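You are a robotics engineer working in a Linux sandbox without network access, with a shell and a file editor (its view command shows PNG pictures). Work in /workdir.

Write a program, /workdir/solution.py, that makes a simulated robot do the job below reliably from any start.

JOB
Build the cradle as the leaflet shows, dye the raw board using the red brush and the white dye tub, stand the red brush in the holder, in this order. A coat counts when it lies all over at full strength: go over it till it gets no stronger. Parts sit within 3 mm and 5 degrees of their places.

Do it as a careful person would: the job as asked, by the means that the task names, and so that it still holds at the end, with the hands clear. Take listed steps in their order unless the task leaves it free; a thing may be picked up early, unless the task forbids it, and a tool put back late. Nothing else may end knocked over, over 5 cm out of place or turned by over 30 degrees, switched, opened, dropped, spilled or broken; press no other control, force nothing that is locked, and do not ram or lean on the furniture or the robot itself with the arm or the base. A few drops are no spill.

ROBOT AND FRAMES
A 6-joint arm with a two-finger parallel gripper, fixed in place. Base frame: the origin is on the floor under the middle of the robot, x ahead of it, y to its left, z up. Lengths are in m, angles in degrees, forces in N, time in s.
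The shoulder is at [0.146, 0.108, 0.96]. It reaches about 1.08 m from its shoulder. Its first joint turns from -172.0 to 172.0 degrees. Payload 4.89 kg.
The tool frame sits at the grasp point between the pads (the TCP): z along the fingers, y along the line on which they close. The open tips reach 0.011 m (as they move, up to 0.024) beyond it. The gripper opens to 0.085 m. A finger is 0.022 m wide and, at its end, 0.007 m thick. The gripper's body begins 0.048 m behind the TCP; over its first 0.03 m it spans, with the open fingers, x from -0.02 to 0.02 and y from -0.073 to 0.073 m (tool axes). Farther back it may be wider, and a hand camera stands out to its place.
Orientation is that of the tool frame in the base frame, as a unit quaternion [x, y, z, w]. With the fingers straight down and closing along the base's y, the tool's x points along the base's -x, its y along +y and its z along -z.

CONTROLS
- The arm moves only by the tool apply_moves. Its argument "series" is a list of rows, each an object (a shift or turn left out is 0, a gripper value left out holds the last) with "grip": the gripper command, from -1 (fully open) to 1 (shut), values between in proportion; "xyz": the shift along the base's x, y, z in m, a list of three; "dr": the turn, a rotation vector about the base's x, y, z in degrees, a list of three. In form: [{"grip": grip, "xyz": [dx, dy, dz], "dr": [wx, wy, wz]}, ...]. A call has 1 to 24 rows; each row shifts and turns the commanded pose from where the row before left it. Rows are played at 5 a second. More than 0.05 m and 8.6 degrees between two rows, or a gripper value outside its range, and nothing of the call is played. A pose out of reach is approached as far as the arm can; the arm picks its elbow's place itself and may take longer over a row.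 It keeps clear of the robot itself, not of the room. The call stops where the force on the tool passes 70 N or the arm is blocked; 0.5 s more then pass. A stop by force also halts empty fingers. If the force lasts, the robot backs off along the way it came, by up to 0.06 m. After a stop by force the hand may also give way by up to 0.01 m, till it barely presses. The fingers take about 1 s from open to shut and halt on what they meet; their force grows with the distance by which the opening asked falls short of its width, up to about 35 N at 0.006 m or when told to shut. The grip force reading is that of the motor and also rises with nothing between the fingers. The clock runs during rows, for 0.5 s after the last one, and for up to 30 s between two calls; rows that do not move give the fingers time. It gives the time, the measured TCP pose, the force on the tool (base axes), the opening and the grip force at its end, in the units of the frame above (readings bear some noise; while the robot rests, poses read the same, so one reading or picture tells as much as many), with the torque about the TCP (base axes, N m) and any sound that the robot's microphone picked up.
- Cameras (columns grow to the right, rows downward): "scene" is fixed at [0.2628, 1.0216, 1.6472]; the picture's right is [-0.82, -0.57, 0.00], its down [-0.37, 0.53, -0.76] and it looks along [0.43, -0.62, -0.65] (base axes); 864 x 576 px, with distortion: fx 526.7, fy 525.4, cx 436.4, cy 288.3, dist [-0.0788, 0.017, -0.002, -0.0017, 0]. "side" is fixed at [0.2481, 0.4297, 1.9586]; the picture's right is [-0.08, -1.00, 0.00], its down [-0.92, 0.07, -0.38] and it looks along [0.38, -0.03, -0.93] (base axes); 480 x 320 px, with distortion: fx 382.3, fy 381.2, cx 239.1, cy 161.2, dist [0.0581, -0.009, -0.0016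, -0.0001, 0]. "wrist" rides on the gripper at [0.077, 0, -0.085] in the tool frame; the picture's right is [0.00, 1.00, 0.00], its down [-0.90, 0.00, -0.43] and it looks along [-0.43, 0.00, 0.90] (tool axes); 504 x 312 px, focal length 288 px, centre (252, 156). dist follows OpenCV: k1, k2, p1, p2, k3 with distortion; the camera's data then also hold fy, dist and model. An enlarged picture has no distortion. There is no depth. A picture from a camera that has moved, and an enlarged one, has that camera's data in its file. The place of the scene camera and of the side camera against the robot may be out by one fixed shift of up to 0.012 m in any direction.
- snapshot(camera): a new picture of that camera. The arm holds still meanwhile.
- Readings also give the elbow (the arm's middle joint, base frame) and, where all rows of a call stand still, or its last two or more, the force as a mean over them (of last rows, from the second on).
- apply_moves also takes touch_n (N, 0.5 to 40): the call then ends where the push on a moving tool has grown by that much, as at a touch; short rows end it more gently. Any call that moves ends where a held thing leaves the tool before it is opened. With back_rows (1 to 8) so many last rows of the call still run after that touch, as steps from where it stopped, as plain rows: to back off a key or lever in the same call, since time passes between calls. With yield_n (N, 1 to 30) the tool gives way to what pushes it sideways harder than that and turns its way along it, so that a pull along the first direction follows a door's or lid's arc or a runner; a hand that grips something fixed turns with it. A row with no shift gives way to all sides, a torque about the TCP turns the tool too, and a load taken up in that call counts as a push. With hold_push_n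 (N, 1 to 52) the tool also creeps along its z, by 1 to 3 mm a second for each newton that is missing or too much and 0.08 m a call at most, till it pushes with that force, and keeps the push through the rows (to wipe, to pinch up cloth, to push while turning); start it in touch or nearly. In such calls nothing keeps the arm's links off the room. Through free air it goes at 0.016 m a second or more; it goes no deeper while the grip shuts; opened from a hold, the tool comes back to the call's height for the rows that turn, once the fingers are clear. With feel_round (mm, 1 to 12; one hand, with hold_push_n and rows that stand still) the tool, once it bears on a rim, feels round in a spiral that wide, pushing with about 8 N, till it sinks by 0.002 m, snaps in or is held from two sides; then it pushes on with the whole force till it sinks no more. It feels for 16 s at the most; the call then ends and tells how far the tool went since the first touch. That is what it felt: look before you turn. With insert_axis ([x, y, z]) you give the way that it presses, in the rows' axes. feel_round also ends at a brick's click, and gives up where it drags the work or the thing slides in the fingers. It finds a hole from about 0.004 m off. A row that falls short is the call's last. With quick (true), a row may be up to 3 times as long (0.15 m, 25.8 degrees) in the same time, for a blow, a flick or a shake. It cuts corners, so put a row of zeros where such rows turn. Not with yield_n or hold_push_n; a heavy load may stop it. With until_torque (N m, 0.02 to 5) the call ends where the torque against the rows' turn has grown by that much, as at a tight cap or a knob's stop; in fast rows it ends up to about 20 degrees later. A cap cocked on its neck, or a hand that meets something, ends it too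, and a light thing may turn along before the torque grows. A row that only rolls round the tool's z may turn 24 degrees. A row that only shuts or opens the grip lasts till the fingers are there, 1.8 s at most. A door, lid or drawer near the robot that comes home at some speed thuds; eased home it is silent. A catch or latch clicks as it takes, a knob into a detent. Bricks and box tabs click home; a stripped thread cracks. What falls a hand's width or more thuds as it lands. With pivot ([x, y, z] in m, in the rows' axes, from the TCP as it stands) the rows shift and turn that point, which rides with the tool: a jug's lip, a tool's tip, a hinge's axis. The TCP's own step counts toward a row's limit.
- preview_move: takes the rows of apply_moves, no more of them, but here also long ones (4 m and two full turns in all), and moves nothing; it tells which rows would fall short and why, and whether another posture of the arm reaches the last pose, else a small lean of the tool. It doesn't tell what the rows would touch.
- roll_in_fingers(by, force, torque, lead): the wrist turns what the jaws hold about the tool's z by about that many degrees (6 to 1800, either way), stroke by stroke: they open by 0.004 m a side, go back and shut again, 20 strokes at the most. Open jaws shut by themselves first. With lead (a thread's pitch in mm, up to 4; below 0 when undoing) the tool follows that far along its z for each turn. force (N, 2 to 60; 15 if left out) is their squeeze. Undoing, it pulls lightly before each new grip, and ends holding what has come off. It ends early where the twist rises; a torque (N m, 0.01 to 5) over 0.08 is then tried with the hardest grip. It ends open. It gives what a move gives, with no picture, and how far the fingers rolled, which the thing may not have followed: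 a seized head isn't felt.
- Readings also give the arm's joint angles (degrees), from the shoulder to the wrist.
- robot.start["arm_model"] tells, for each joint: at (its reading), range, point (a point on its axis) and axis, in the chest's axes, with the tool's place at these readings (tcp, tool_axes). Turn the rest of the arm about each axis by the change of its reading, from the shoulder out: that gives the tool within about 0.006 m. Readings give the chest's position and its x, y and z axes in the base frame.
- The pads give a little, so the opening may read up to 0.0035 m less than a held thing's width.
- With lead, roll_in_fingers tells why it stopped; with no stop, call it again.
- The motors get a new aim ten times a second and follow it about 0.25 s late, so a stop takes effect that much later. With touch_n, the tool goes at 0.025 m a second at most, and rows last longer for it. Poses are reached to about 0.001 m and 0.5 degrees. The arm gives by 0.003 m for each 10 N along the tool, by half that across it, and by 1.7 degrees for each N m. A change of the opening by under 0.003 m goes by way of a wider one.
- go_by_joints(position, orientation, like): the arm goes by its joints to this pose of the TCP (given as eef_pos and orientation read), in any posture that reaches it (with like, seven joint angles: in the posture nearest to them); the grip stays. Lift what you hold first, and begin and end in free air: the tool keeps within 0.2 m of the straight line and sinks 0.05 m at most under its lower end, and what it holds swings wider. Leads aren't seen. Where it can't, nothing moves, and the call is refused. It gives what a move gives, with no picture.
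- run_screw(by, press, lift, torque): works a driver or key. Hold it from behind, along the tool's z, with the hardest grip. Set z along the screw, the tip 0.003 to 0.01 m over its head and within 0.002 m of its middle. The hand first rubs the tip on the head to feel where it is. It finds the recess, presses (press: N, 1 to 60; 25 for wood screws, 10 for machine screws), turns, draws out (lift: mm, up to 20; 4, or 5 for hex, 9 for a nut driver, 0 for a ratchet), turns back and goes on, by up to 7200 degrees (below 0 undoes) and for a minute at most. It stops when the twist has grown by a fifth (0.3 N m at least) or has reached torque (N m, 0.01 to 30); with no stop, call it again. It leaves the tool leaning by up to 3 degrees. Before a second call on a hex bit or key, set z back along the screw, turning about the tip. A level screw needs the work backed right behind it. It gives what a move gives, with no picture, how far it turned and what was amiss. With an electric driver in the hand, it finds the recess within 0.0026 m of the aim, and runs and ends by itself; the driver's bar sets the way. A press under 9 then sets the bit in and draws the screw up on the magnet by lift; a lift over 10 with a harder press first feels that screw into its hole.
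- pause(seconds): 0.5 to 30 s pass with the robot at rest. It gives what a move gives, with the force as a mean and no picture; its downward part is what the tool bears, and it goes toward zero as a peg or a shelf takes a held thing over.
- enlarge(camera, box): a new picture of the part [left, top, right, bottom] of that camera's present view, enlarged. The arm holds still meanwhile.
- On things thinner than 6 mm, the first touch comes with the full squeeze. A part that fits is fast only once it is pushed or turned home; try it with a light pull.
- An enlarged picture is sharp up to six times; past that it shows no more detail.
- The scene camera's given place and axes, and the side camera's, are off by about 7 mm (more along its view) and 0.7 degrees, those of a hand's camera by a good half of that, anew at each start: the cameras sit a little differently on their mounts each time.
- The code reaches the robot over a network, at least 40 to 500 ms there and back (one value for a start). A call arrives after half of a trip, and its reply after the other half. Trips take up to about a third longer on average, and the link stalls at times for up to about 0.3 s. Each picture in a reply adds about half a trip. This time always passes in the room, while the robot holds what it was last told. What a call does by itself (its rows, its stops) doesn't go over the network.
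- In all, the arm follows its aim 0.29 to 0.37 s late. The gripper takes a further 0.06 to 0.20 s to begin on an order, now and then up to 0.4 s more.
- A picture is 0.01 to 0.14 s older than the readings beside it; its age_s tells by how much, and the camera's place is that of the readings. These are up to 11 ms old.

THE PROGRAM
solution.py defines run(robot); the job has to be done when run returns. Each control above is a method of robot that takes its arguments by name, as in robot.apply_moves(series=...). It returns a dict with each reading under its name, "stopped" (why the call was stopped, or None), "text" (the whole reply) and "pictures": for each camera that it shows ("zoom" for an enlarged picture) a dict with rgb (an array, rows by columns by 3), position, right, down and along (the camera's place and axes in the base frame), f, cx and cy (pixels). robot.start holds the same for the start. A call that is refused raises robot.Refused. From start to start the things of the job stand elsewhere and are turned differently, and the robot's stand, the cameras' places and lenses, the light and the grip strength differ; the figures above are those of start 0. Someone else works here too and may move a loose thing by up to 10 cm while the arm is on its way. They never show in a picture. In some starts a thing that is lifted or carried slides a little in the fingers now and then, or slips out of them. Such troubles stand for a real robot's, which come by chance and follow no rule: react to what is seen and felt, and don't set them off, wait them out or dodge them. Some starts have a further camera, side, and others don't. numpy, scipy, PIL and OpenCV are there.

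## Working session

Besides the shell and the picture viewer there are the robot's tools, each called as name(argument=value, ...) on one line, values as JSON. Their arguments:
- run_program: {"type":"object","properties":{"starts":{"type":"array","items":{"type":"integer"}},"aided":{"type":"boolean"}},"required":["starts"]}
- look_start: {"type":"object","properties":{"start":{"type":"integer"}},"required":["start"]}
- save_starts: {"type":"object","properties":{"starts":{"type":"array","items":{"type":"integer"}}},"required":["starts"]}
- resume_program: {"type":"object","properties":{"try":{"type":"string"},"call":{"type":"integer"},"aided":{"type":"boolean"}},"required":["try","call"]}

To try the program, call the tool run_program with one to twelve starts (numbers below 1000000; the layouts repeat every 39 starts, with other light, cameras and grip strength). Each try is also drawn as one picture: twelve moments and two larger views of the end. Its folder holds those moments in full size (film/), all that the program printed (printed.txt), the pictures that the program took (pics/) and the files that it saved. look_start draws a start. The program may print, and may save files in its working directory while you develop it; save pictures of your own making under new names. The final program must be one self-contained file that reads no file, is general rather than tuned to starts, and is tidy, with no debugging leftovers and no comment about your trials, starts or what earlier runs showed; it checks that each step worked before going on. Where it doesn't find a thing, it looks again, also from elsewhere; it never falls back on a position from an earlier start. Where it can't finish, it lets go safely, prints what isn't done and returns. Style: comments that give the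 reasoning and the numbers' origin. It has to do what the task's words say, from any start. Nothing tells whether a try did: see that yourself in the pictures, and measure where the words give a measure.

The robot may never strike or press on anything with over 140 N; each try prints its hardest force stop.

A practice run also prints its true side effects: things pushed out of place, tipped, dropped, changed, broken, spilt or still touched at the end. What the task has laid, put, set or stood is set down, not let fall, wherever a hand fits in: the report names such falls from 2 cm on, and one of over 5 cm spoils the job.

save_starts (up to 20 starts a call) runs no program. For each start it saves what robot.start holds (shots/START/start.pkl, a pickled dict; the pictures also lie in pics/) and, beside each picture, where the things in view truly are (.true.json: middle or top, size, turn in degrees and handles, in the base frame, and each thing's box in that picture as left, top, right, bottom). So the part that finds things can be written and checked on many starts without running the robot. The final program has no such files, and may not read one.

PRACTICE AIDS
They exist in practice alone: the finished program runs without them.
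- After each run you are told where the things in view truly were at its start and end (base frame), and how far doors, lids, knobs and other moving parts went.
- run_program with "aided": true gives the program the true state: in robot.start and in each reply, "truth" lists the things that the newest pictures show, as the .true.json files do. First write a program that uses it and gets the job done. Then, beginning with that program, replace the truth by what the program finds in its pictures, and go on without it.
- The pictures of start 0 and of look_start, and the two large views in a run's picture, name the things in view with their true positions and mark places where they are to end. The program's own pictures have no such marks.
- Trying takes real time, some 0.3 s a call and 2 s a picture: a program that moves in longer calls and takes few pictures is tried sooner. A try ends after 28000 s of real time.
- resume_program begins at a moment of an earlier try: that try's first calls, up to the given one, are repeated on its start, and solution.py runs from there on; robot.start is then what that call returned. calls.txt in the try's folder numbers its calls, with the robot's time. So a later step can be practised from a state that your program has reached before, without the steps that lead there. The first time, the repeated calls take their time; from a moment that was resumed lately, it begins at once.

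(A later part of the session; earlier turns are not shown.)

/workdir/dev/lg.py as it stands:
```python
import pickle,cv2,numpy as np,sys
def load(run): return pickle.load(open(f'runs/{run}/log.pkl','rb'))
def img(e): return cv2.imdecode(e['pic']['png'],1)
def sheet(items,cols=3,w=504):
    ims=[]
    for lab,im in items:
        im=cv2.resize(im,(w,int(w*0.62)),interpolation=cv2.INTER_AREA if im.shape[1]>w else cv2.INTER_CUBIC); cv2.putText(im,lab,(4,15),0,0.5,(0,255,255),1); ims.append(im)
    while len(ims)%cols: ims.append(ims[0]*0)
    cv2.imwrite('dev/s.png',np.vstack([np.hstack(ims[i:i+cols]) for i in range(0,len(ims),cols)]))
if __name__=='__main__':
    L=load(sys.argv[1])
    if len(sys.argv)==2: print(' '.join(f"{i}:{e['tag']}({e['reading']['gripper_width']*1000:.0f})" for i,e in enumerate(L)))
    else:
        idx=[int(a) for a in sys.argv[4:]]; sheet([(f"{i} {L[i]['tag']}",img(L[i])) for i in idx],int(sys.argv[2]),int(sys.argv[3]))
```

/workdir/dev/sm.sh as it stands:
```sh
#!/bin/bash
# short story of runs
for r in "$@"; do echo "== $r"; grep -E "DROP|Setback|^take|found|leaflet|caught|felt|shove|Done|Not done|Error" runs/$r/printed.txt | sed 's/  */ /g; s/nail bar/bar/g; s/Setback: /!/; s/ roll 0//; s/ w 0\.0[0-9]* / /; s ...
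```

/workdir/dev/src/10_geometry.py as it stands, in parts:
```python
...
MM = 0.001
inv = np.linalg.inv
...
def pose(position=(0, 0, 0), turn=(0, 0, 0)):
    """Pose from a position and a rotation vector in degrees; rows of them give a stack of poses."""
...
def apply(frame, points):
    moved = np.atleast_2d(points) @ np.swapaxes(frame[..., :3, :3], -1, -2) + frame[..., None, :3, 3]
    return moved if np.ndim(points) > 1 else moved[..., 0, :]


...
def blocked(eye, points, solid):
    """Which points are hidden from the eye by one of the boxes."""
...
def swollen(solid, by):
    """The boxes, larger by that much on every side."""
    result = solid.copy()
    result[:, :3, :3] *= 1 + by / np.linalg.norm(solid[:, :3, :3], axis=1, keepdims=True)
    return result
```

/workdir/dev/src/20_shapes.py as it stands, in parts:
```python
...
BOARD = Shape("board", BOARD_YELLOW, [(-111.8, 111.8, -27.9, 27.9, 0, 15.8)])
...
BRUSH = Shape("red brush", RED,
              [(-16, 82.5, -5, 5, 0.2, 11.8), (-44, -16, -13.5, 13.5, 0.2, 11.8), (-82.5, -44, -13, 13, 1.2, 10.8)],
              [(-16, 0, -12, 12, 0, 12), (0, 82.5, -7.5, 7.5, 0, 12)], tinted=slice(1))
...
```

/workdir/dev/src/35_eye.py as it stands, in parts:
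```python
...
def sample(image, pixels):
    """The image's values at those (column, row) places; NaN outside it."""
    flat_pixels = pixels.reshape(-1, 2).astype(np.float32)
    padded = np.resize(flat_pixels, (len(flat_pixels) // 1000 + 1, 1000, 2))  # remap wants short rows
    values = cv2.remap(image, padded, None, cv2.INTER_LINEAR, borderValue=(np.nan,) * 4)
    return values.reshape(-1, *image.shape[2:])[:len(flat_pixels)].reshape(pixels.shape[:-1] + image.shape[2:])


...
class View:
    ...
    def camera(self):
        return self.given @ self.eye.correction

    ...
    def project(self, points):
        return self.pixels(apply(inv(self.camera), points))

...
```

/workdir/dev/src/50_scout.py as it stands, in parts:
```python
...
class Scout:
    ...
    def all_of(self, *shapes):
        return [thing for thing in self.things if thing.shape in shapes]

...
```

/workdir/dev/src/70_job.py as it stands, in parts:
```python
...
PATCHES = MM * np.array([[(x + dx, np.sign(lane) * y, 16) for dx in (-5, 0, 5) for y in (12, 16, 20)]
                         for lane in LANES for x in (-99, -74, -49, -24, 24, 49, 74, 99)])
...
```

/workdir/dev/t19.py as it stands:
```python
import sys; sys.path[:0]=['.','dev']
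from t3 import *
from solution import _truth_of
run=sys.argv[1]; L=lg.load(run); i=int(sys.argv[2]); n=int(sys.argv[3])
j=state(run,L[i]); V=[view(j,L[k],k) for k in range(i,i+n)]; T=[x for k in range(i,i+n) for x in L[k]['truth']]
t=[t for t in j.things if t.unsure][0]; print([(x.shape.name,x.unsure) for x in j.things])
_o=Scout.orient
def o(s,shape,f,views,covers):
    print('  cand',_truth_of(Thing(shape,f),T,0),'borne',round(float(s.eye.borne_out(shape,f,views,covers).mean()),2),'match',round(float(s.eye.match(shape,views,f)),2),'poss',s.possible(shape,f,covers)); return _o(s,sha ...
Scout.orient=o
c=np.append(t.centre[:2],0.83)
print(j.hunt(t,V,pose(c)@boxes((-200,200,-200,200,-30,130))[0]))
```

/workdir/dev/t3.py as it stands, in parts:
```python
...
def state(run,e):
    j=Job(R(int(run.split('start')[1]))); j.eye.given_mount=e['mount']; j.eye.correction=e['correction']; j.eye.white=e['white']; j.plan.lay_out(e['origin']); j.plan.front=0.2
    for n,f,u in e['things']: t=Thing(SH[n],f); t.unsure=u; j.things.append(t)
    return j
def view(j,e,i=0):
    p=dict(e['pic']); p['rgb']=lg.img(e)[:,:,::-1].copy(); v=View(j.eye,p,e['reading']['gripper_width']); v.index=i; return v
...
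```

```bash
cd /workdir; W=120 N=40 dev/sm.sh 028_start61 028_start43 028_start51 028_start45 | grep -v leaflet; awk '/take red brush/{f=1} f' runs/028_start61/printed.txt | cut -c1-150 | head -60; python3 dev/lg.py 028_start61 | tr ' ' '\n' | sed -n 45,105p | tr '\n' ' '
```

```text
== 028_start61
take bearer t=38.8 cost 0.6 at [-4. 0. 29.] z [-0. -0.26 -0.97]
 found q0.46 [0.709 0.171 0.799] board err [ 0.5 -1.1 -0.2] yaw 0.3
take bearer t=181.8 cost 0.6 at [-4. 0. 29.] z [ 0.02 -0.26 -0.97]
take bar t=241.7 cost 4.1 at [-23. 0. 26.] z [ 0.09 -0.76 -0.64]
take bar t=311.6 cost 0.9 at [-0. 0. 26.] z [-0. 0. -1.]
take board t=371.0 cost 0.5 at [-0. 0. 22.] z [ 0. -0. -1.]
take red brush t=447.4 cost 0.6 at [ 58. -14. 6.] z [ 0.34 0.01 -0.94]
!slip
 found q0.19 [ 0.92 -0.22 0.797] red brush err [ 0.6 -1.1 -2.9] tilt 89/90
!found no way to get at the red brush
!found no clear route
 found q0.41 [ 0.92 -0.22 0.798] red brush err [ 0.3 -0.9 -2.4] tilt 89/90
take red brush t=912.2 cost 13.6 roll 15 at [49. 0. 36.] z [-0.01 0.26 -0.97]
!the fingers missed the red brush
!found no clear route
 found q0.30 [ 1.107 -0.453 0.964] red brush err [ 187.5 -236.3 163.3] tilt 63/90
take red brush t=1151.9 cost 6.4 at [81. 14. 6.] z [ 0.83 -0.33 -0.45]
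!the red brush is not where it was
!found no place to look from
Not done: the coat is not known to be at full strength; the brush is not in the holder; the red brush was lost from sigh
== 028_start43
take bearer t=37.9 cost 0.8 at [ 6. 0. 29.] z [ 0.02 0.42 -0.91]
take bearer t=112.8 cost 2.6 roll 5 at [ 2. 0. 28.] z [-0. 0.17 -0.98]
take bar t=171.4 cost 3.1 at [-19. 0. 26.] z [ 0.62 0.45 -0.64]
take bar t=242.2 cost 0.7 at [-0. 0. 26.] z [ 0. -0. -1.]
take board t=293.9 cost 0.5 at [-0. 0. 22.] z [-0. 0. -1.]
!slip
 found q0.78 [0.781 0.221 0.8 ] board err [ 0.7 -1.1 0.6] yaw 0.4
take board t=347.0 cost 0.5 at [-0. 0. 22.] z [-0. 0. -1.]
take red brush t=418.8 cost 0.2 at [50. -2. 6.] z [ 0.43 0.02 -0.9 ]
!slip
 found q0.66 [ 0.917 -0.032 0.831] red brush err [ 0.9 -0.9 -1.5] tilt 64/65
take red brush t=689.8 cost 1.9 at [48. 0. 10.] z [ 0.01 0.25 -0.97]
take red brush t=816.6 cost 0.2 at [50. -2. 6.] z [ 0.44 0.01 -0.9 ]
Done: cradle built, board dyed, brush in its holder.
== 028_start51
take bearer t=39.9 cost 0.8 at [ 6. 0. 29.] z [ 0.05 0.42 -0.91]
take bearer t=120.0 cost 1.0 at [ 4. 0. 29.] z [-0.01 0.26 -0.97]
take bar t=195.4 cost 3.2 at [-21. 0. 28.] z [ 0.4 -0.51 -0.77]
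!slip
 found q0.59 [0.874 0.01 0.81 ] bar err [-4.1 -4.7 12. ] yaw -175.3 tilt 4/122
take bar t=257.6 cost 3.3 at [-21. 0. 28.] z [-0.12 0.63 -0.77]
take bar t=354.1 cost 1.3 at [ 6. 0. 28.] z [ 0.04 -0.12 -0.99]
!the fingers missed the bar
 found q0.81 [ 0.862 -0.003 0.815] bar err [ 1.3 -0.1 -0.5] yaw 179.7 tilt 90/90
!the fingers had no room around the bar
 found q0.81 [ 0.875 -0.016 0.815] bar err [ 0.7 0.1 -0.5] yaw 179.7 tilt 90/90
!the fingers had no room around the bar
 found q0.82 [ 0.894 -0.018 0.815] bar err [ 1.3 -0.1 -0.5] yaw 179.6 tilt 90/90
take bar t=517.3 cost 12.6 roll 5 at [-67. -22. 9.] z [ 0.33 -0.38 -0.87]
take bar t=613.1 cost 1.3 at [-7. 0. 29.] z [-0.01 0.87 -0.5 ]
take board t=689.5 cost 0.6 at [ 2. 0. 24.] z [ 0.06 -0.16 -0.98]
take red brush t=769.9 cost 0.3 at [50. -2. 6.] z [ 0.43 0.02 -0.9 ]
Done: cradle built, board dyed, brush in its holder.
== 028_start45
take bearer t=38.7 cost 0.7 at [-5. 0. 29.] z [-0.01 0.34 -0.94]
take bearer t=130.1 cost 4.7 roll 5 at [16. 0. 27.] z [ 0. 0. -1.]
take bar t=182.4 cost 4.9 at [-0. 0. 26.] z [-0. 0. -1.]
take bar t=282.8 cost 3.9 at [-22. 0. 27.] z [ 0.01 0.71 -0.71]
!the bar is not where it was
 found q0.91 [ 0.717 -0.086 0.8 ] bar err [0.3 0.9 0.3] yaw -0.1
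take bar t=319.9 cost 8.3 at [69. 0. 33.] z [-0.04 -0.34 -0.94]
take bar t=407.8 cost 0.7 at [-0. 0. 26.] z [ 0. 0. -1.]
take board t=466.3 cost 0.5 at [-0. 0. 22.] z [-0. -0. -1.]
take red brush t=540.9 cost 0.8 at [ 57. -17. 6.] z [ 0.51 -0.01 -0.86]
Done: cradle built, board dyed, brush in its holder.
take red brush t=447.4 cost 0.6 roll 0 w 0.012 at [ 58. -14.   6.] z [ 0.34  0.01 -0.94]
   sight #50/1 q0.91 red brush err [-0.4 -0.6 -1.1]
   sight #51/1 q0.82 red brush err [-1.1 -1.  -1.1]
   hold #52 q0.79 moved [ 1.8 -0.2 -0.4] [-0.   0.3  0.4] red brush err [-0.3 -0.4  0.7]
   hold #53 q0.85 moved [-2.5  0.5 -0.4] [ 0.  -0.1 -0.1] red brush err [ 0.  -0.5 -0.4]
   sight #53/1 q0.85 board err [ 0.2 -0.8 -0.2] yaw -0.1
   coat #53 [30, 27, 28, 33, 35, 32, 30, 28, 34, 33, 30, 28, 29, 29, 28, 26]
   hold #54 q0.75 moved [ 0.2 -0.6  0.2] [-0.  -0.   0.6] red brush err [ 0.2 -0.7  0.6]
   sight #54/1 q0.83 white dye tub err [-0.3 -0.8 -0.5]
   hold #55 q0.86 moved [-1.8  1.  -0.4] [ 0.  -0.1 -0.6] red brush err [ 1.3 -0.3 -1.6]
   paint F [-0.3, -0.3, 2.0, 2.9, 2.4, 3.0, 2.9, 2.5, 3.2, 2.8, 2.6, 3.0, 2.9, 2.8, 3.1, -0.2]
   hold #56 q0.76 moved [ 1.1 -0.3  0.6] [-0.   0.2  0.4] red brush err [ 0.5 -0.8 -0.9]
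   sight #56/1 q0.85 white dye tub err [-0.4 -1.2 -0.5]
   hold #57 q0.87 moved [-2.4  0.5 -0.6] [-0.  -0.  -0.3] red brush err [ 1.4 -1.  -1. ]
   paint F [-0.5, 0.1, 2.4, 2.0, 3.0, 3.1, 3.4, 3.1, 3.0, 2.3, 3.0, 2.9, 2.9, 2.9, 1.8, -0.1]
   hold #58 q0.88 moved [-0.5  0.7  0.5] [-0.   0.1 -0.1] red brush err [ 2.1 -0.4 -1.4]
   sight #58/1 q0.81 board err [ 0.6 -0.4 -0.2] yaw -0.0
   coat #58 [41, 45, 47, 46, 47, 47, 45, 44, 40, 39, 42, 43, 43, 45, 43, 42]
   hold #59 q0.77 moved [ 0.5 -0.7 -0.3] [-0.   0.   0.7] red brush err [ 1.2 -1.  -1. ]
   sight #59/1 q0.83 white dye tub err [-0.5 -1.  -0.5]
   hold #60 q0.88 moved [-0.6  0.6  0.1] [-0.  -0.1 -0.3] red brush err [ 1.5 -0.4 -1.6] tilt 0/1
   paint F [-0.4, -0.1, 1.6, 2.6, 2.7, 3.4, 2.7, 2.9, 2.1, 2.8, 2.8, 3.7, 2.9, 2.9, 1.9, 0.0]
   hold #61 q0.76 moved [ 0.9 -0.7  0.1] [-0.   0.   0.7] red brush err [ 1.5 -0.7 -1.4]
   sight #61/1 q0.85 white dye tub err [-0.3 -0.8 -0.5]
   hold #62 q0.87 moved [-1.   0.8 -0.4] [-0.  -0.1 -0.5] red brush err [ 2.2 -1.  -2.1] tilt 1/1
   paint F [-0.5, 1.2, 2.7, 2.8, 2.4, 3.5, 2.6, 2.7, 2.5, 2.6, 2.8, 3.2, 2.1, 2.2, 2.5, -0.2]
   hold #63 q0.90 moved [ 0.1 -0.1  0.2] [-0.   0.2  0.4] red brush err [ 2.6 -0.7 -2.8]
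   sight #63/1 q0.82 board err [ 0.3 -0.7 -0.2] yaw -0.1
   coat #63 [47, 52, 54, 50, 49, 52, 53, 51, 41, 40, 45, 50, 49, 52, 50, 51]
   hold #64 q0.74 moved [ 0.8 -0.6  0.1] [-0.   0.   0.6] red brush err [ 2.2 -1.1 -1.7] tilt 0/1
   sight #64/1 q0.82 white dye tub err [-0.2 -1.  -0.5]
   hold #65 q0.89 moved [-0.6  0.7 -0.1] [-0.  -0.2 -0.4] red brush err [ 1.9 -1.1 -2.4] tilt 1/1
   paint F [-0.3, -0.1, 1.4, 2.5, 2.3, 2.9, 2.1, 2.7, 2.4, 2.8, 2.3, 3.1, 2.8, 2.6, 2.8, -0.1]
Setback: it slipped out of the fingers
find_again red brush [ 0.858 -0.162  0.964] # 66
   found q0.19 [ 0.92  -0.22   0.797] red brush err [ 0.6 -1.1 -2.9] tilt 89/90
Setback: found no way to get at the red brush
find_again red brush [ 0.92  -0.22   0.797] # 69
Setback: found no clear route
find_again red brush [ 0.92  -0.22   0.797] # 72
   found q0.41 [ 0.92  -0.22   0.798] red brush err [ 0.3 -0.9 -2.4] tilt 89/90
   staged 13.6 [-500.    0.    0.]
take red brush t=912.2 cost 13.6 roll 15 w 0.016 at [49.  0. 36.] z [-0.01  0.26 -0.97]
   sight #75/1 q0.63 red brush err [ 0.4 -1.6 -2.4] tilt 89/90
   sight #76/1 q0.65 red brush err [-0.4  0.1 -2.4] tilt 89/90
Setback: the fingers missed the red brush
find_again red brush [ 0.92  -0.22   0.798] # 77
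Setback: found no clear route
find_again red brush [ 0.92  -0.22   0.798] # 80
Setback: found no clear route
find_again red brush [ 0.92  -0.22   0.798] # 83
   found q0.30 [ 1.107 -0.453  0.964] red brush err [ 187.5 -236.3  163.3] tilt 63/90
take red brush t=1151.9 cost 6.4 roll 0 w 0.012 at [81. 14.  6.] z [ 0.83 -0.33 -0.45]
   sight #102/1 q0.48 red brush err [ 248.7 -224.   163.3] tilt 63/90
   sight #103/1 q0.34 red brush NONE red brush err [ 248.7 -224.   163.3] tilt 63/90
Setback: the red brush is not where it was
find_again red brush [ 1.168 -0.441  0.964] # 104
Setback: found no place to look from
find_again red brush [ 1.168 -0.441  0.964] # 104
Setback: found no place to look from
44:measure_hold(56) 45:deliver(85) 46:take_brush(85) 47:take_brush(85) 48:take_brush(85) 49:take_brush(85) 50:take(52) 51:take(52) 52:measure_hold(12) 53:measure_hold(12) 54:measure_hold(12) 55:measure_hold(12) 56:measure_hold(12) 57:measure_hold(12) 58:measure_hold(12) 59:measure_hold(12) 60:measure_hold(12) 61:measure_hold(12) 62:measure_hold(12) 63:measure_hold(12) 64:measure_hold(12) 65:measure_hold(12) 66:find_again(85) 67:find_again(85) 68:find_again(85) 69:find_again(85) 70:find_again(85) 71:find_again(85) 72:find_again(85) 73:find_again(85) 74:find_again(85) 75:take(26) 76:take(26) 77:find_again(85) 78:find_again(85) 79:find_again(85) 80:find_again(85) 81:find_again(85) 82:find_again(85) 83:find_again(85) 84:find_again(85) 85:find_again(85) 86:find_again(85) 87:find_again(85) 88:find_again(85) 89:sweep(85) 90:sweep(85) 91:sweep(85) 92:find_again(85) 93:find_again(85) 94:find_again(85) 95:sweep(85) 96:sweep(85) 97:sweep(85) 98:sweep(85) 99:find_again(85) 100:find_again(85) 101:find_again(85) 102:take(52) 103:take(52) 
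```

```bash
cd /workdir; python3 dev/lg.py 028_start61 3 504 58 63 67 73 75 76 78 84 102
```

```text
(no output)
```

View /workdir/dev/s.png

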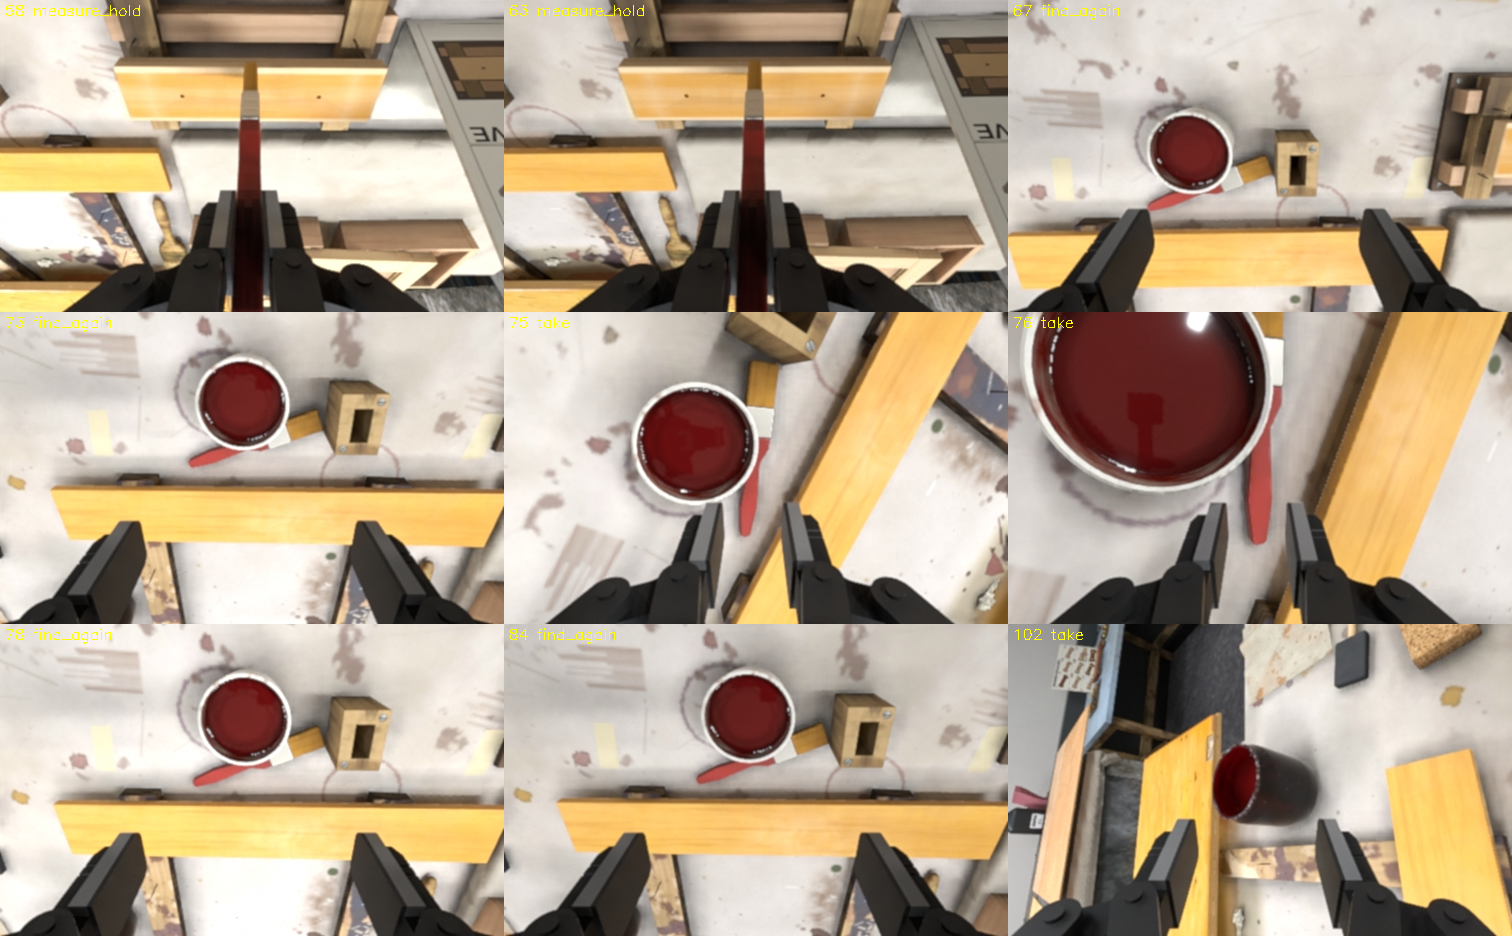

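```bash
cd /workdir; cat > dev/t20.py <<'EOF'
# coat readings by several measures
import sys,re,glob; sys.path[:0]=['.','dev']
from t3 import *
for p in sorted(sum((glob.glob(f'runs/{g}*/printed.txt') for g in sys.argv[1:]),[])):
    run=p.split('/')[1]; idx=[int(x) for x in re.findall(r'coat #(\d+)',open(p).read())]
    if len(idx)<3: continue
    L=lg.load(run); M=[]; top=[]
    for i in idx:
        e=L[i]; j=state(run,e); v=view(j,e,i); b=j.all_of(BOARD)[0]; pts=apply(b.frame,PATCHES.reshape(-1,3)); br=j.all_of(BRUSH)[0]
        tool=pose(e['reading']['eef_pos'],Rotation.from_quat(e['reading']['orientation']).as_rotvec(degrees=True)); br.frame=tool@inv(e['held'][1])
        c=sample(v.colour,v.project(pts)); c[blocked(v.camera[:3,3],pts,swollen(br.hull,0.002))]=np.nan
        rgb=sample(v.rgb.astype(np.float32),v.project(pts)); top.append(np.nanmedian(rgb,axis=0).round().astype(int).tolist())
        M.append([np.ma.masked_invalid(x).reshape(16,-1).mean(1) for x in (c[:,0]+c[:,1],c[:,1])])
    print(run,*[f"{n} gain {(M[-1][k]-M[0][k]).min():.2f} then "+' '.join(f"{(b[k]-a[k]).max():.3f}" for a,b in zip(M[1:],M[2:])) for k,n in enumerate(('RB','GB'))],top[:3],flush=True)
EOF
python3 -W ignore dev/t20.py 028 01 02[0-2]
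```

```text
019_start2 RB gain -0.01 then 0.021 0.006 0.029 GB gain -0.01 then 0.017 0.004 0.022 [[216, 168, 98], [201, 157, 92], [206, 161, 93]]
019_start3 RB gain -0.01 then 0.016 0.008 GB gain -0.01 then 0.013 0.006 [[180, 134, 73], [188, 140, 78], [183, 136, 75]]Traceback (most recent call last):
  File "/workdir/dev/t20.py", line 7, in <module>
    L=lg.load(run); M=[]; top=[]
  File "/workdir/dev/lg.py", line 2, in load
    def load(run): return pickle.load(open(f'runs/{run}/log.pkl','rb'))
                                      ~~~~^^^^^^^^^^^^^^^^^^^^^^^^^^^^
FileNotFoundError: [Errno 2] No such file or directory: 'runs/019_start4/log.pkl'
```

```bash
cd /workdir; for i in 66 69 72 77 83; do echo == $i; python3 dev/t19.py 028_start61 $i 3 | grep -E "poss True|float" | cut -c1-110 | sort | uniq | head -8; done
```

```text
== 66
  cand err [ 0.5 -1.  -2.9] tilt 89/90 borne 0.76 match 0.6 poss True
  cand err [ 1.7 -8.3  9.5] tilt 102/90 borne 0.36 match 0.55 poss True
  cand err [ 24.9 -57.6   0.4] tilt 89/90 borne 0.3 match 0.43 poss True
  cand err [ 34.9 -88.9  -5.4] tilt 85/90 borne 0.42 match 0.49 poss True
  cand err [ 38.4 -90.1 -12.2] tilt 80/90 borne 0.55 match 0.5 poss True
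  cand err [-3.3 -2.4 -2.3] tilt 89/90 borne 0.52 match 0.6 poss True
  cand err [-4.1 -7.9 13.6] tilt 106/90 borne 0.35 match 0.55 poss True
(np.float64(1.3569616190785179), array([[ 0.35359573,  0.93000461, -0.10030696,  0.92014869],
== 69
  cand err [ 145.  -111.6  177.4] tilt 110/90 borne 0.38 match 0.82 poss True
  cand err [ 185.6 -107.6  170.7] tilt 106/90 borne 0.4 match 0.7 poss True
  cand err [ 189.  -134.2  148.6] tilt 84/90 borne 0.47 match 0.63 poss True
  cand err [ 189.5 -120.7  147.9] tilt 82/90 borne 0.54 match 0.45 poss True
  cand err [ 194.9 -123.5  165.5] tilt 102/90 borne 0.41 match 0.53 poss True
  cand err [ 203.5 -172.7  152. ] tilt 63/90 borne 0.61 match 0.18 poss True
(np.float64(1.098996180202484), array([[ 0.14349894,  0.02393354, -0.98936103,  1.11054873],
== 72
  cand err [ 154.6 -125.2  169.7] tilt 106/90 borne 0.45 match 0.86 poss True
  cand err [ 175.2 -143.7  165.7] tilt 103/90 borne 0.62 match 0.16 poss True
  cand err [ 182.9 -115.6  161.8] tilt 101/90 borne 0.5 match 0.7 poss True
  cand err [ 183.7 -114.9  168. ] tilt 106/90 borne 0.44 match 0.72 poss True
  cand err [ 210.  -140.2  153. ] tilt 79/90 borne 0.48 match 0.3 poss True
(np.float64(1.3087840850756245), array([[ 0.57624347,  0.14467844, -0.80437032,  1.07839185],
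== 77
  cand err [ 0.3 -0.7 -2.1] tilt 89/90 borne 0.77 match 0.61 poss True
  cand err [ 167.4 -126.9  165.1] tilt 100/90 borne 0.49 match 0.62 poss True
  cand err [ 169.3 -133.8  168. ] tilt 103/90 borne 0.51 match 0.47 poss True
  cand err [ 170.6 -125.1  171.9] tilt 110/90 borne 0.61 match 0.79 poss True
  cand err [ 171.8 -126.9  167.1] tilt 106/90 borne 0.69 match 0.81 poss True
  cand err [ 196.1 -181.   149.8] tilt 73/90 borne 0.48 match 0.86 poss True
(np.float64(1.4928536863678967), array([[ 0.37466102,  0.92627258,  0.04059843,  1.09351787],
== 83
  cand err [ 169.8 -121.   167.1] tilt 104/90 borne 0.52 match 0.73 poss True
  cand err [ 190.1 -169.3  154.4] tilt 73/90 borne 0.56 match 0.81 poss True
  cand err [ 195.6 -168.7  150.6] tilt 74/90 borne 0.84 match 0.66 poss True
  cand err [ 240.2 -170.   153. ] tilt 82/90 borne 0.48 match 0.46 poss True
(np.float64(1.499974986889723), array([[-0.3605056 , -0.91651912,  0.17328708,  1.11654067],
```

```bash
cd /workdir; sed -i "s/    if len(idx)<3: continue/    if len(idx)<3 or not glob.glob(f'runs\/{run}\/log.pkl'): continue/" dev/t20.py; python3 -W ignore dev/t20.py 028 01 02[0-2] 2>&1 | grep -v "gain -0.0"
```

```text
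021_start1 RB gain 0.41 then 0.000 GB gain 0.28 then 0.002 [[243, 208, 164], [219, 162, 89], [208, 154, 84]]
021_start12 RB gain 0.41 then 0.008 GB gain 0.29 then 0.006 [[227, 196, 156], [206, 154, 85], [192, 144, 79]]
021_start7 RB gain 0.27 then 0.004 -0.001 0.006 0.008 0.007 GB gain 0.18 then 0.002 0.001 0.005 0.005 0.006 [[212, 182, 144], [200, 148, 81], [207, 153, 84]]
021_start8 RB gain 0.46 then 0.019 GB gain 0.33 then 0.015 [[197, 161, 122], [200, 143, 75], [172, 122, 64]]
028_start43 RB gain 0.42 then 0.007 GB gain 0.29 then 0.006 [[209, 174, 141], [209, 152, 86], [198, 143, 81]]
028_start45 RB gain 0.45 then 0.005 GB gain 0.31 then 0.004 [[225, 202, 166], [213, 163, 96], [217, 166, 97]]
028_start46 RB gain 0.42 then 0.008 GB gain 0.29 then 0.005 [[221, 187, 146], [207, 152, 83], [205, 150, 82]]
028_start50 RB gain 0.42 then 0.008 GB gain 0.28 then 0.006 [[213, 175, 132], [218, 154, 81], [203, 142, 74]]
028_start51 RB gain 0.42 then -0.001 GB gain 0.29 then -0.001 [[241, 206, 162], [206, 153, 83], [231, 172, 94]]
028_start54 RB gain 0.47 then 0.010 GB gain 0.31 then 0.007 [[102, 88, 67], [94, 68, 33], [94, 67, 33]]
028_start55 RB gain 0.42 then 0.005 GB gain 0.29 then 0.004 [[203, 172, 140], [195, 144, 80], [190, 140, 78]]
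028_start57 RB gain 0.44 then 0.008 GB gain 0.31 then 0.008 [[225, 202, 165], [216, 166, 96], [202, 155, 90]]
028_start60 RB gain 0.42 then 0.004 GB gain 0.29 then 0.004 [[226, 188, 151], [182, 131, 72], [185, 134, 73]]
028_start61 RB gain 0.40 then 0.086 GB gain 0.28 then 0.013 [[255, 235, 189], [254, 206, 117], [236, 180, 101]]
028_start62 RB gain 0.42 then 0.007 GB gain 0.29 then 0.005 [[224, 194, 148], [236, 176, 95], [225, 168, 91]]
028_start63 RB gain 0.42 then 0.004 GB gain 0.28 then 0.005 [[233, 192, 147], [206, 145, 77], [218, 154, 81]]
```

```bash
cd /workdir; cat > dev/t21.py <<'EOF'
import sys,re,glob; sys.path[:0]=['.','dev']
from t3 import *
names={}
for p in sorted(glob.glob('runs/02[5-8]*/log.pkl')):
    run=p.split('/')[1]; L=lg.load(run); O=L[-1]['origin']
    for e in L:
        for x in e['truth'] or []:
            if x['name'] in('notched bearer','short nail bar','raw board','red brush','white dye tub','holder') or 'centre' not in x: continue
            names.setdefault(x['name'],{})[run]=((apply(inv(O),x['centre'])*1000).round().astype(int).tolist(),x.get('yaw'),x.get('size'))
for n,d in names.items(): print(n,len(d),*list(d.items())[:10],sep='\n   ')
# rectified top views at two heights
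ims=[]
for run,i in (('028_start61',73),('028_start61',76),('026_start20',32),('028_start43',57)):
    L=lg.load(run); e=L[i]; j=state(run,e); v=view(j,e); O=e['origin']; row=[]
    for z in (0.034,0.0):
        X,Y=np.meshgrid(np.arange(-620,-60,1)*MM,np.arange(-200,0,1)*MM); P=apply(O,np.stack([X,Y,0*X+z],-1).reshape(-1,3)); px=v.project(P).reshape(*X.shape,2).astype(np.float32)
        im=cv2.remap(lg.img(e),px,None,cv2.INTER_LINEAR)
        for y in (-105,-125): im[y+200,::4]=(255,0,0)
        row.append(im)
    ims.append(np.hstack(row))
cv2.imwrite('dev/s.png',np.vstack(ims))
EOF
python3 dev/t21.py | cut -c1-120
```

```text
small pigeonhole drawer
   36
   ('025_start15', ([7, -334, 57], -1.0, [0.16, 0.2, 0.053]))
   ('025_start18', ([8, -336, 56], -1.0, [0.16, 0.2, 0.053]))
   ('025_start21', ([8, -334, 58], -1.0, [0.16, 0.2, 0.053]))
   ('025_start23', ([10, -335, 57], -1.0, [0.16, 0.2, 0.053]))
   ('025_start24', ([8, -336, 58], -1.0, [0.16, 0.2, 0.053]))
   ('025_start4', ([8, -334, 57], -1.0, [0.16, 0.2, 0.053]))
   ('025_start7', ([7, -335, 57], -1.0, [0.16, 0.2, 0.053]))
   ('025_start9', ([8, -334, 57], -1.0, [0.16, 0.2, 0.053]))
   ('026_start12', ([9, -334, 56], -1.0, [0.16, 0.2, 0.053]))
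   ('026_start14', ([8, -335, 56], -1.0, [0.16, 0.2, 0.053]))
dyed maple slat
   36
   ('025_start15', ([-387, -154, 28], -89.0, [0.54, 0.08, 0.012]))
   ('025_start18', ([-385, -155, 27], -90.0, [0.54, 0.08, 0.012]))
   ('025_start21', ([-385, -154, 29], -90.0, [0.54, 0.08, 0.012]))
   ('025_start23', ([-383, -156, 28], -90.0, [0.54, 0.08, 0.012]))
   ('025_start24', ([-385, -156, 29], -90.0, [0.54, 0.08, 0.012]))
   ('025_start4', ([-385, -154, 28], -90.0, [0.54, 0.08, 0.012]))
   ('025_start7', ([-386, -156, 28], -90.0, [0.54, 0.08, 0.012]))
   ('025_start9', ([-386, -154, 28], -89.0, [0.54, 0.08, 0.012]))
   ('026_start12', ([-384, -154, 27], -90.0, [0.54, 0.08, 0.012]))
   ('026_start14', ([-386, -155, 27], -89.0, [0.54, 0.08, 0.012]))
nail cradle leaflet
   36
   ('025_start15', ([358, -25, 147], -90.0, [0.42, 0.121, 0.295]))
   ('025_start18', ([360, -26, 146], -90.0, [0.42, 0.121, 0.295]))
   ('025_start21', ([357, -18, 148], -89.0, [0.42, 0.121, 0.295]))
   ('025_start23', ([361, -22, 147], -89.0, [0.42, 0.121, 0.295]))
   ('025_start24', ([360, -26, 148], -90.0, [0.42, 0.121, 0.295]))
   ('025_start4', ([360, -25, 147], -90.0, [0.42, 0.121, 0.295]))
   ('025_start7', ([359, -26, 147], -90.0, [0.42, 0.121, 0.295]))
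   ('025_start9', ([366, -5, 147], -92.0, [0.42, 0.121, 0.295]))
   ('026_start12', ([360, -25, 146], -90.0, [0.42, 0.121, 0.295]))
   ('026_start14', ([366, -10, 146], -89.0, [0.42, 0.121, 0.295]))
small framed panel
   36
   ('025_start15', ([133, -374, 92], -94.0, [0.278, 0.22, 0.017]))
   ('025_start18', ([135, -376, 91], -94.0, [0.278, 0.22, 0.017]))
   ('025_start21', ([135, -374, 93], -94.0, [0.278, 0.22, 0.017]))
   ('025_start23', ([137, -375, 92], -94.0, [0.278, 0.22, 0.017]))
   ('025_start24', ([135, -375, 93], -94.0, [0.278, 0.22, 0.017]))
   ('025_start4', ([135, -374, 92], -94.0, [0.278, 0.22, 0.017]))
   ('025_start7', ([135, -375, 92], -94.0, [0.278, 0.22, 0.017]))
   ('025_start9', ([134, -374, 92], -94.0, [0.278, 0.22, 0.017]))
   ('026_start12', ([136, -374, 91], -94.0, [0.278, 0.22, 0.017]))
   ('026_start14', ([134, -375, 91], -94.0, [0.278, 0.22, 0.017]))
paper-wrapped board
   36
   ('025_start15', ([220, -296, 15], -90.0, [0.646, 0.4, 0.031]))
   ('025_start18', ([222, -298, 14], -90.0, [0.646, 0.4, 0.031]))
   ('025_start21', ([222, -296, 16], -90.0, [0.646, 0.4, 0.031]))
   ('025_start23', ([224, -297, 15], -90.0, [0.646, 0.4, 0.031]))
   ('025_start24', ([222, -297, 16], -90.0, [0.646, 0.4, 0.031]))
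   ('025_start4', ([222, -296, 15], -90.0, [0.646, 0.4, 0.031]))
   ('025_start7', ([221, -297, 15], -90.0, [0.646, 0.4, 0.031]))
   ('025_start9', ([221, -296, 15], -90.0, [0.646, 0.4, 0.031]))
   ('026_start12', ([223, -296, 14], -90.0, [0.646, 0.4, 0.031]))
   ('026_start14', ([221, -297, 14], -90.0, [0.646, 0.4, 0.031]))
stained dye brush
   35
   ('025_start15', ([-161, -378, 9], -2.0, [0.269, 0.06, 0.018]))
   ('025_start18', ([-159, -380, 8], -2.0, [0.269, 0.06, 0.018]))
   ('025_start21', ([-159, -378, 10], -2.0, [0.269, 0.06, 0.018]))
   ('025_start23', ([-157, -380, 9], -2.0, [0.269, 0.06, 0.018]))
   ('025_start24', ([-159, -380, 10], -2.0, [0.269, 0.06, 0.018]))
   ('025_start4', ([-159, -378, 9], -2.0, [0.269, 0.06, 0.018]))
   ('025_start7', ([-159, -379, 9], -2.0, [0.269, 0.06, 0.018]))
   ('025_start9', ([-160, -378, 9], -2.0, [0.269, 0.06, 0.018]))
   ('026_start14', ([-160, -379, 8], -2.0, [0.269, 0.06, 0.018]))
   ('026_start17', ([-159, -380, 10], -2.0, [0.269, 0.06, 0.018]))
dye pot
   9
   ('025_start18', ([-660, -363, 59], -90.0, [0.111, 0.108, 0.12]))
   ('025_start21', ([-660, -360, 61], -90.0, [0.111, 0.108, 0.12]))
   ('025_start23', ([-658, -363, 60], -90.0, [0.111, 0.108, 0.12]))
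   ('026_start17', ([-660, -362, 61], -90.0, [0.111, 0.108, 0.12]))
   ('026_start3', ([-659, -361, 61], -90.0, [0.111, 0.108, 0.12]))
   ('028_start45', ([-660, -362, 60], -90.0, [0.111, 0.108, 0.12]))
   ('028_start57', ([-658, -361, 61], -90.0, [0.111, 0.108, 0.12]))
   ('028_start60', ([-660, -362, 61], -90.0, [0.111, 0.108, 0.12]))
   ('028_start61', ([-659, -361, 61], -90.0, [0.111, 0.108, 0.12]))
sanding block
   5
   ('025_start18', ([-830, -132, 14], -82.0, [0.11, 0.062, 0.03]))
   ('025_start23', ([-828, -132, 15], -82.0, [0.11, 0.062, 0.03]))
   ('026_start20', ([-830, -130, 15], -82.0, [0.11, 0.062, 0.03]))
   ('028_start57', ([-828, -130, 16], -82.0, [0.11, 0.062, 0.03]))
   ('028_start61', ([-829, -131, 16], -82.0, [0.11, 0.062, 0.03]))
nail strip
   5
   ('025_start21', ([-255, -507, 26], -92.0, [0.048, 0.795, 0.049]))
   ('026_start17', ([-255, -509, 26], -92.0, [0.048, 0.795, 0.049]))
   ('026_start20', ([-255, -507, 25], -92.0, [0.048, 0.795, 0.049]))
   ('026_start23', ([-253, -509, 25], -92.0, [0.048, 0.795, 0.049]))
   ('028_start61', ([-552, -515, 26], -90.0, [0.048, 0.81, 0.049]))
foam brush
   2
   ('025_start23', ([-896, -227, 7], 82.0, [0.205, 0.05, 0.014]))
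   ('028_start61', ([-897, -226, 8], 82.0, [0.205, 0.05, 0.014]))
crumpled tape scrap
   2
   ('026_start17', ([-452, -493, 9], -95.0, [0.055, 0.025, 0.016]))
   ('028_start61', ([-450, -492, 9], -95.0, [0.055, 0.025, 0.016]))
```

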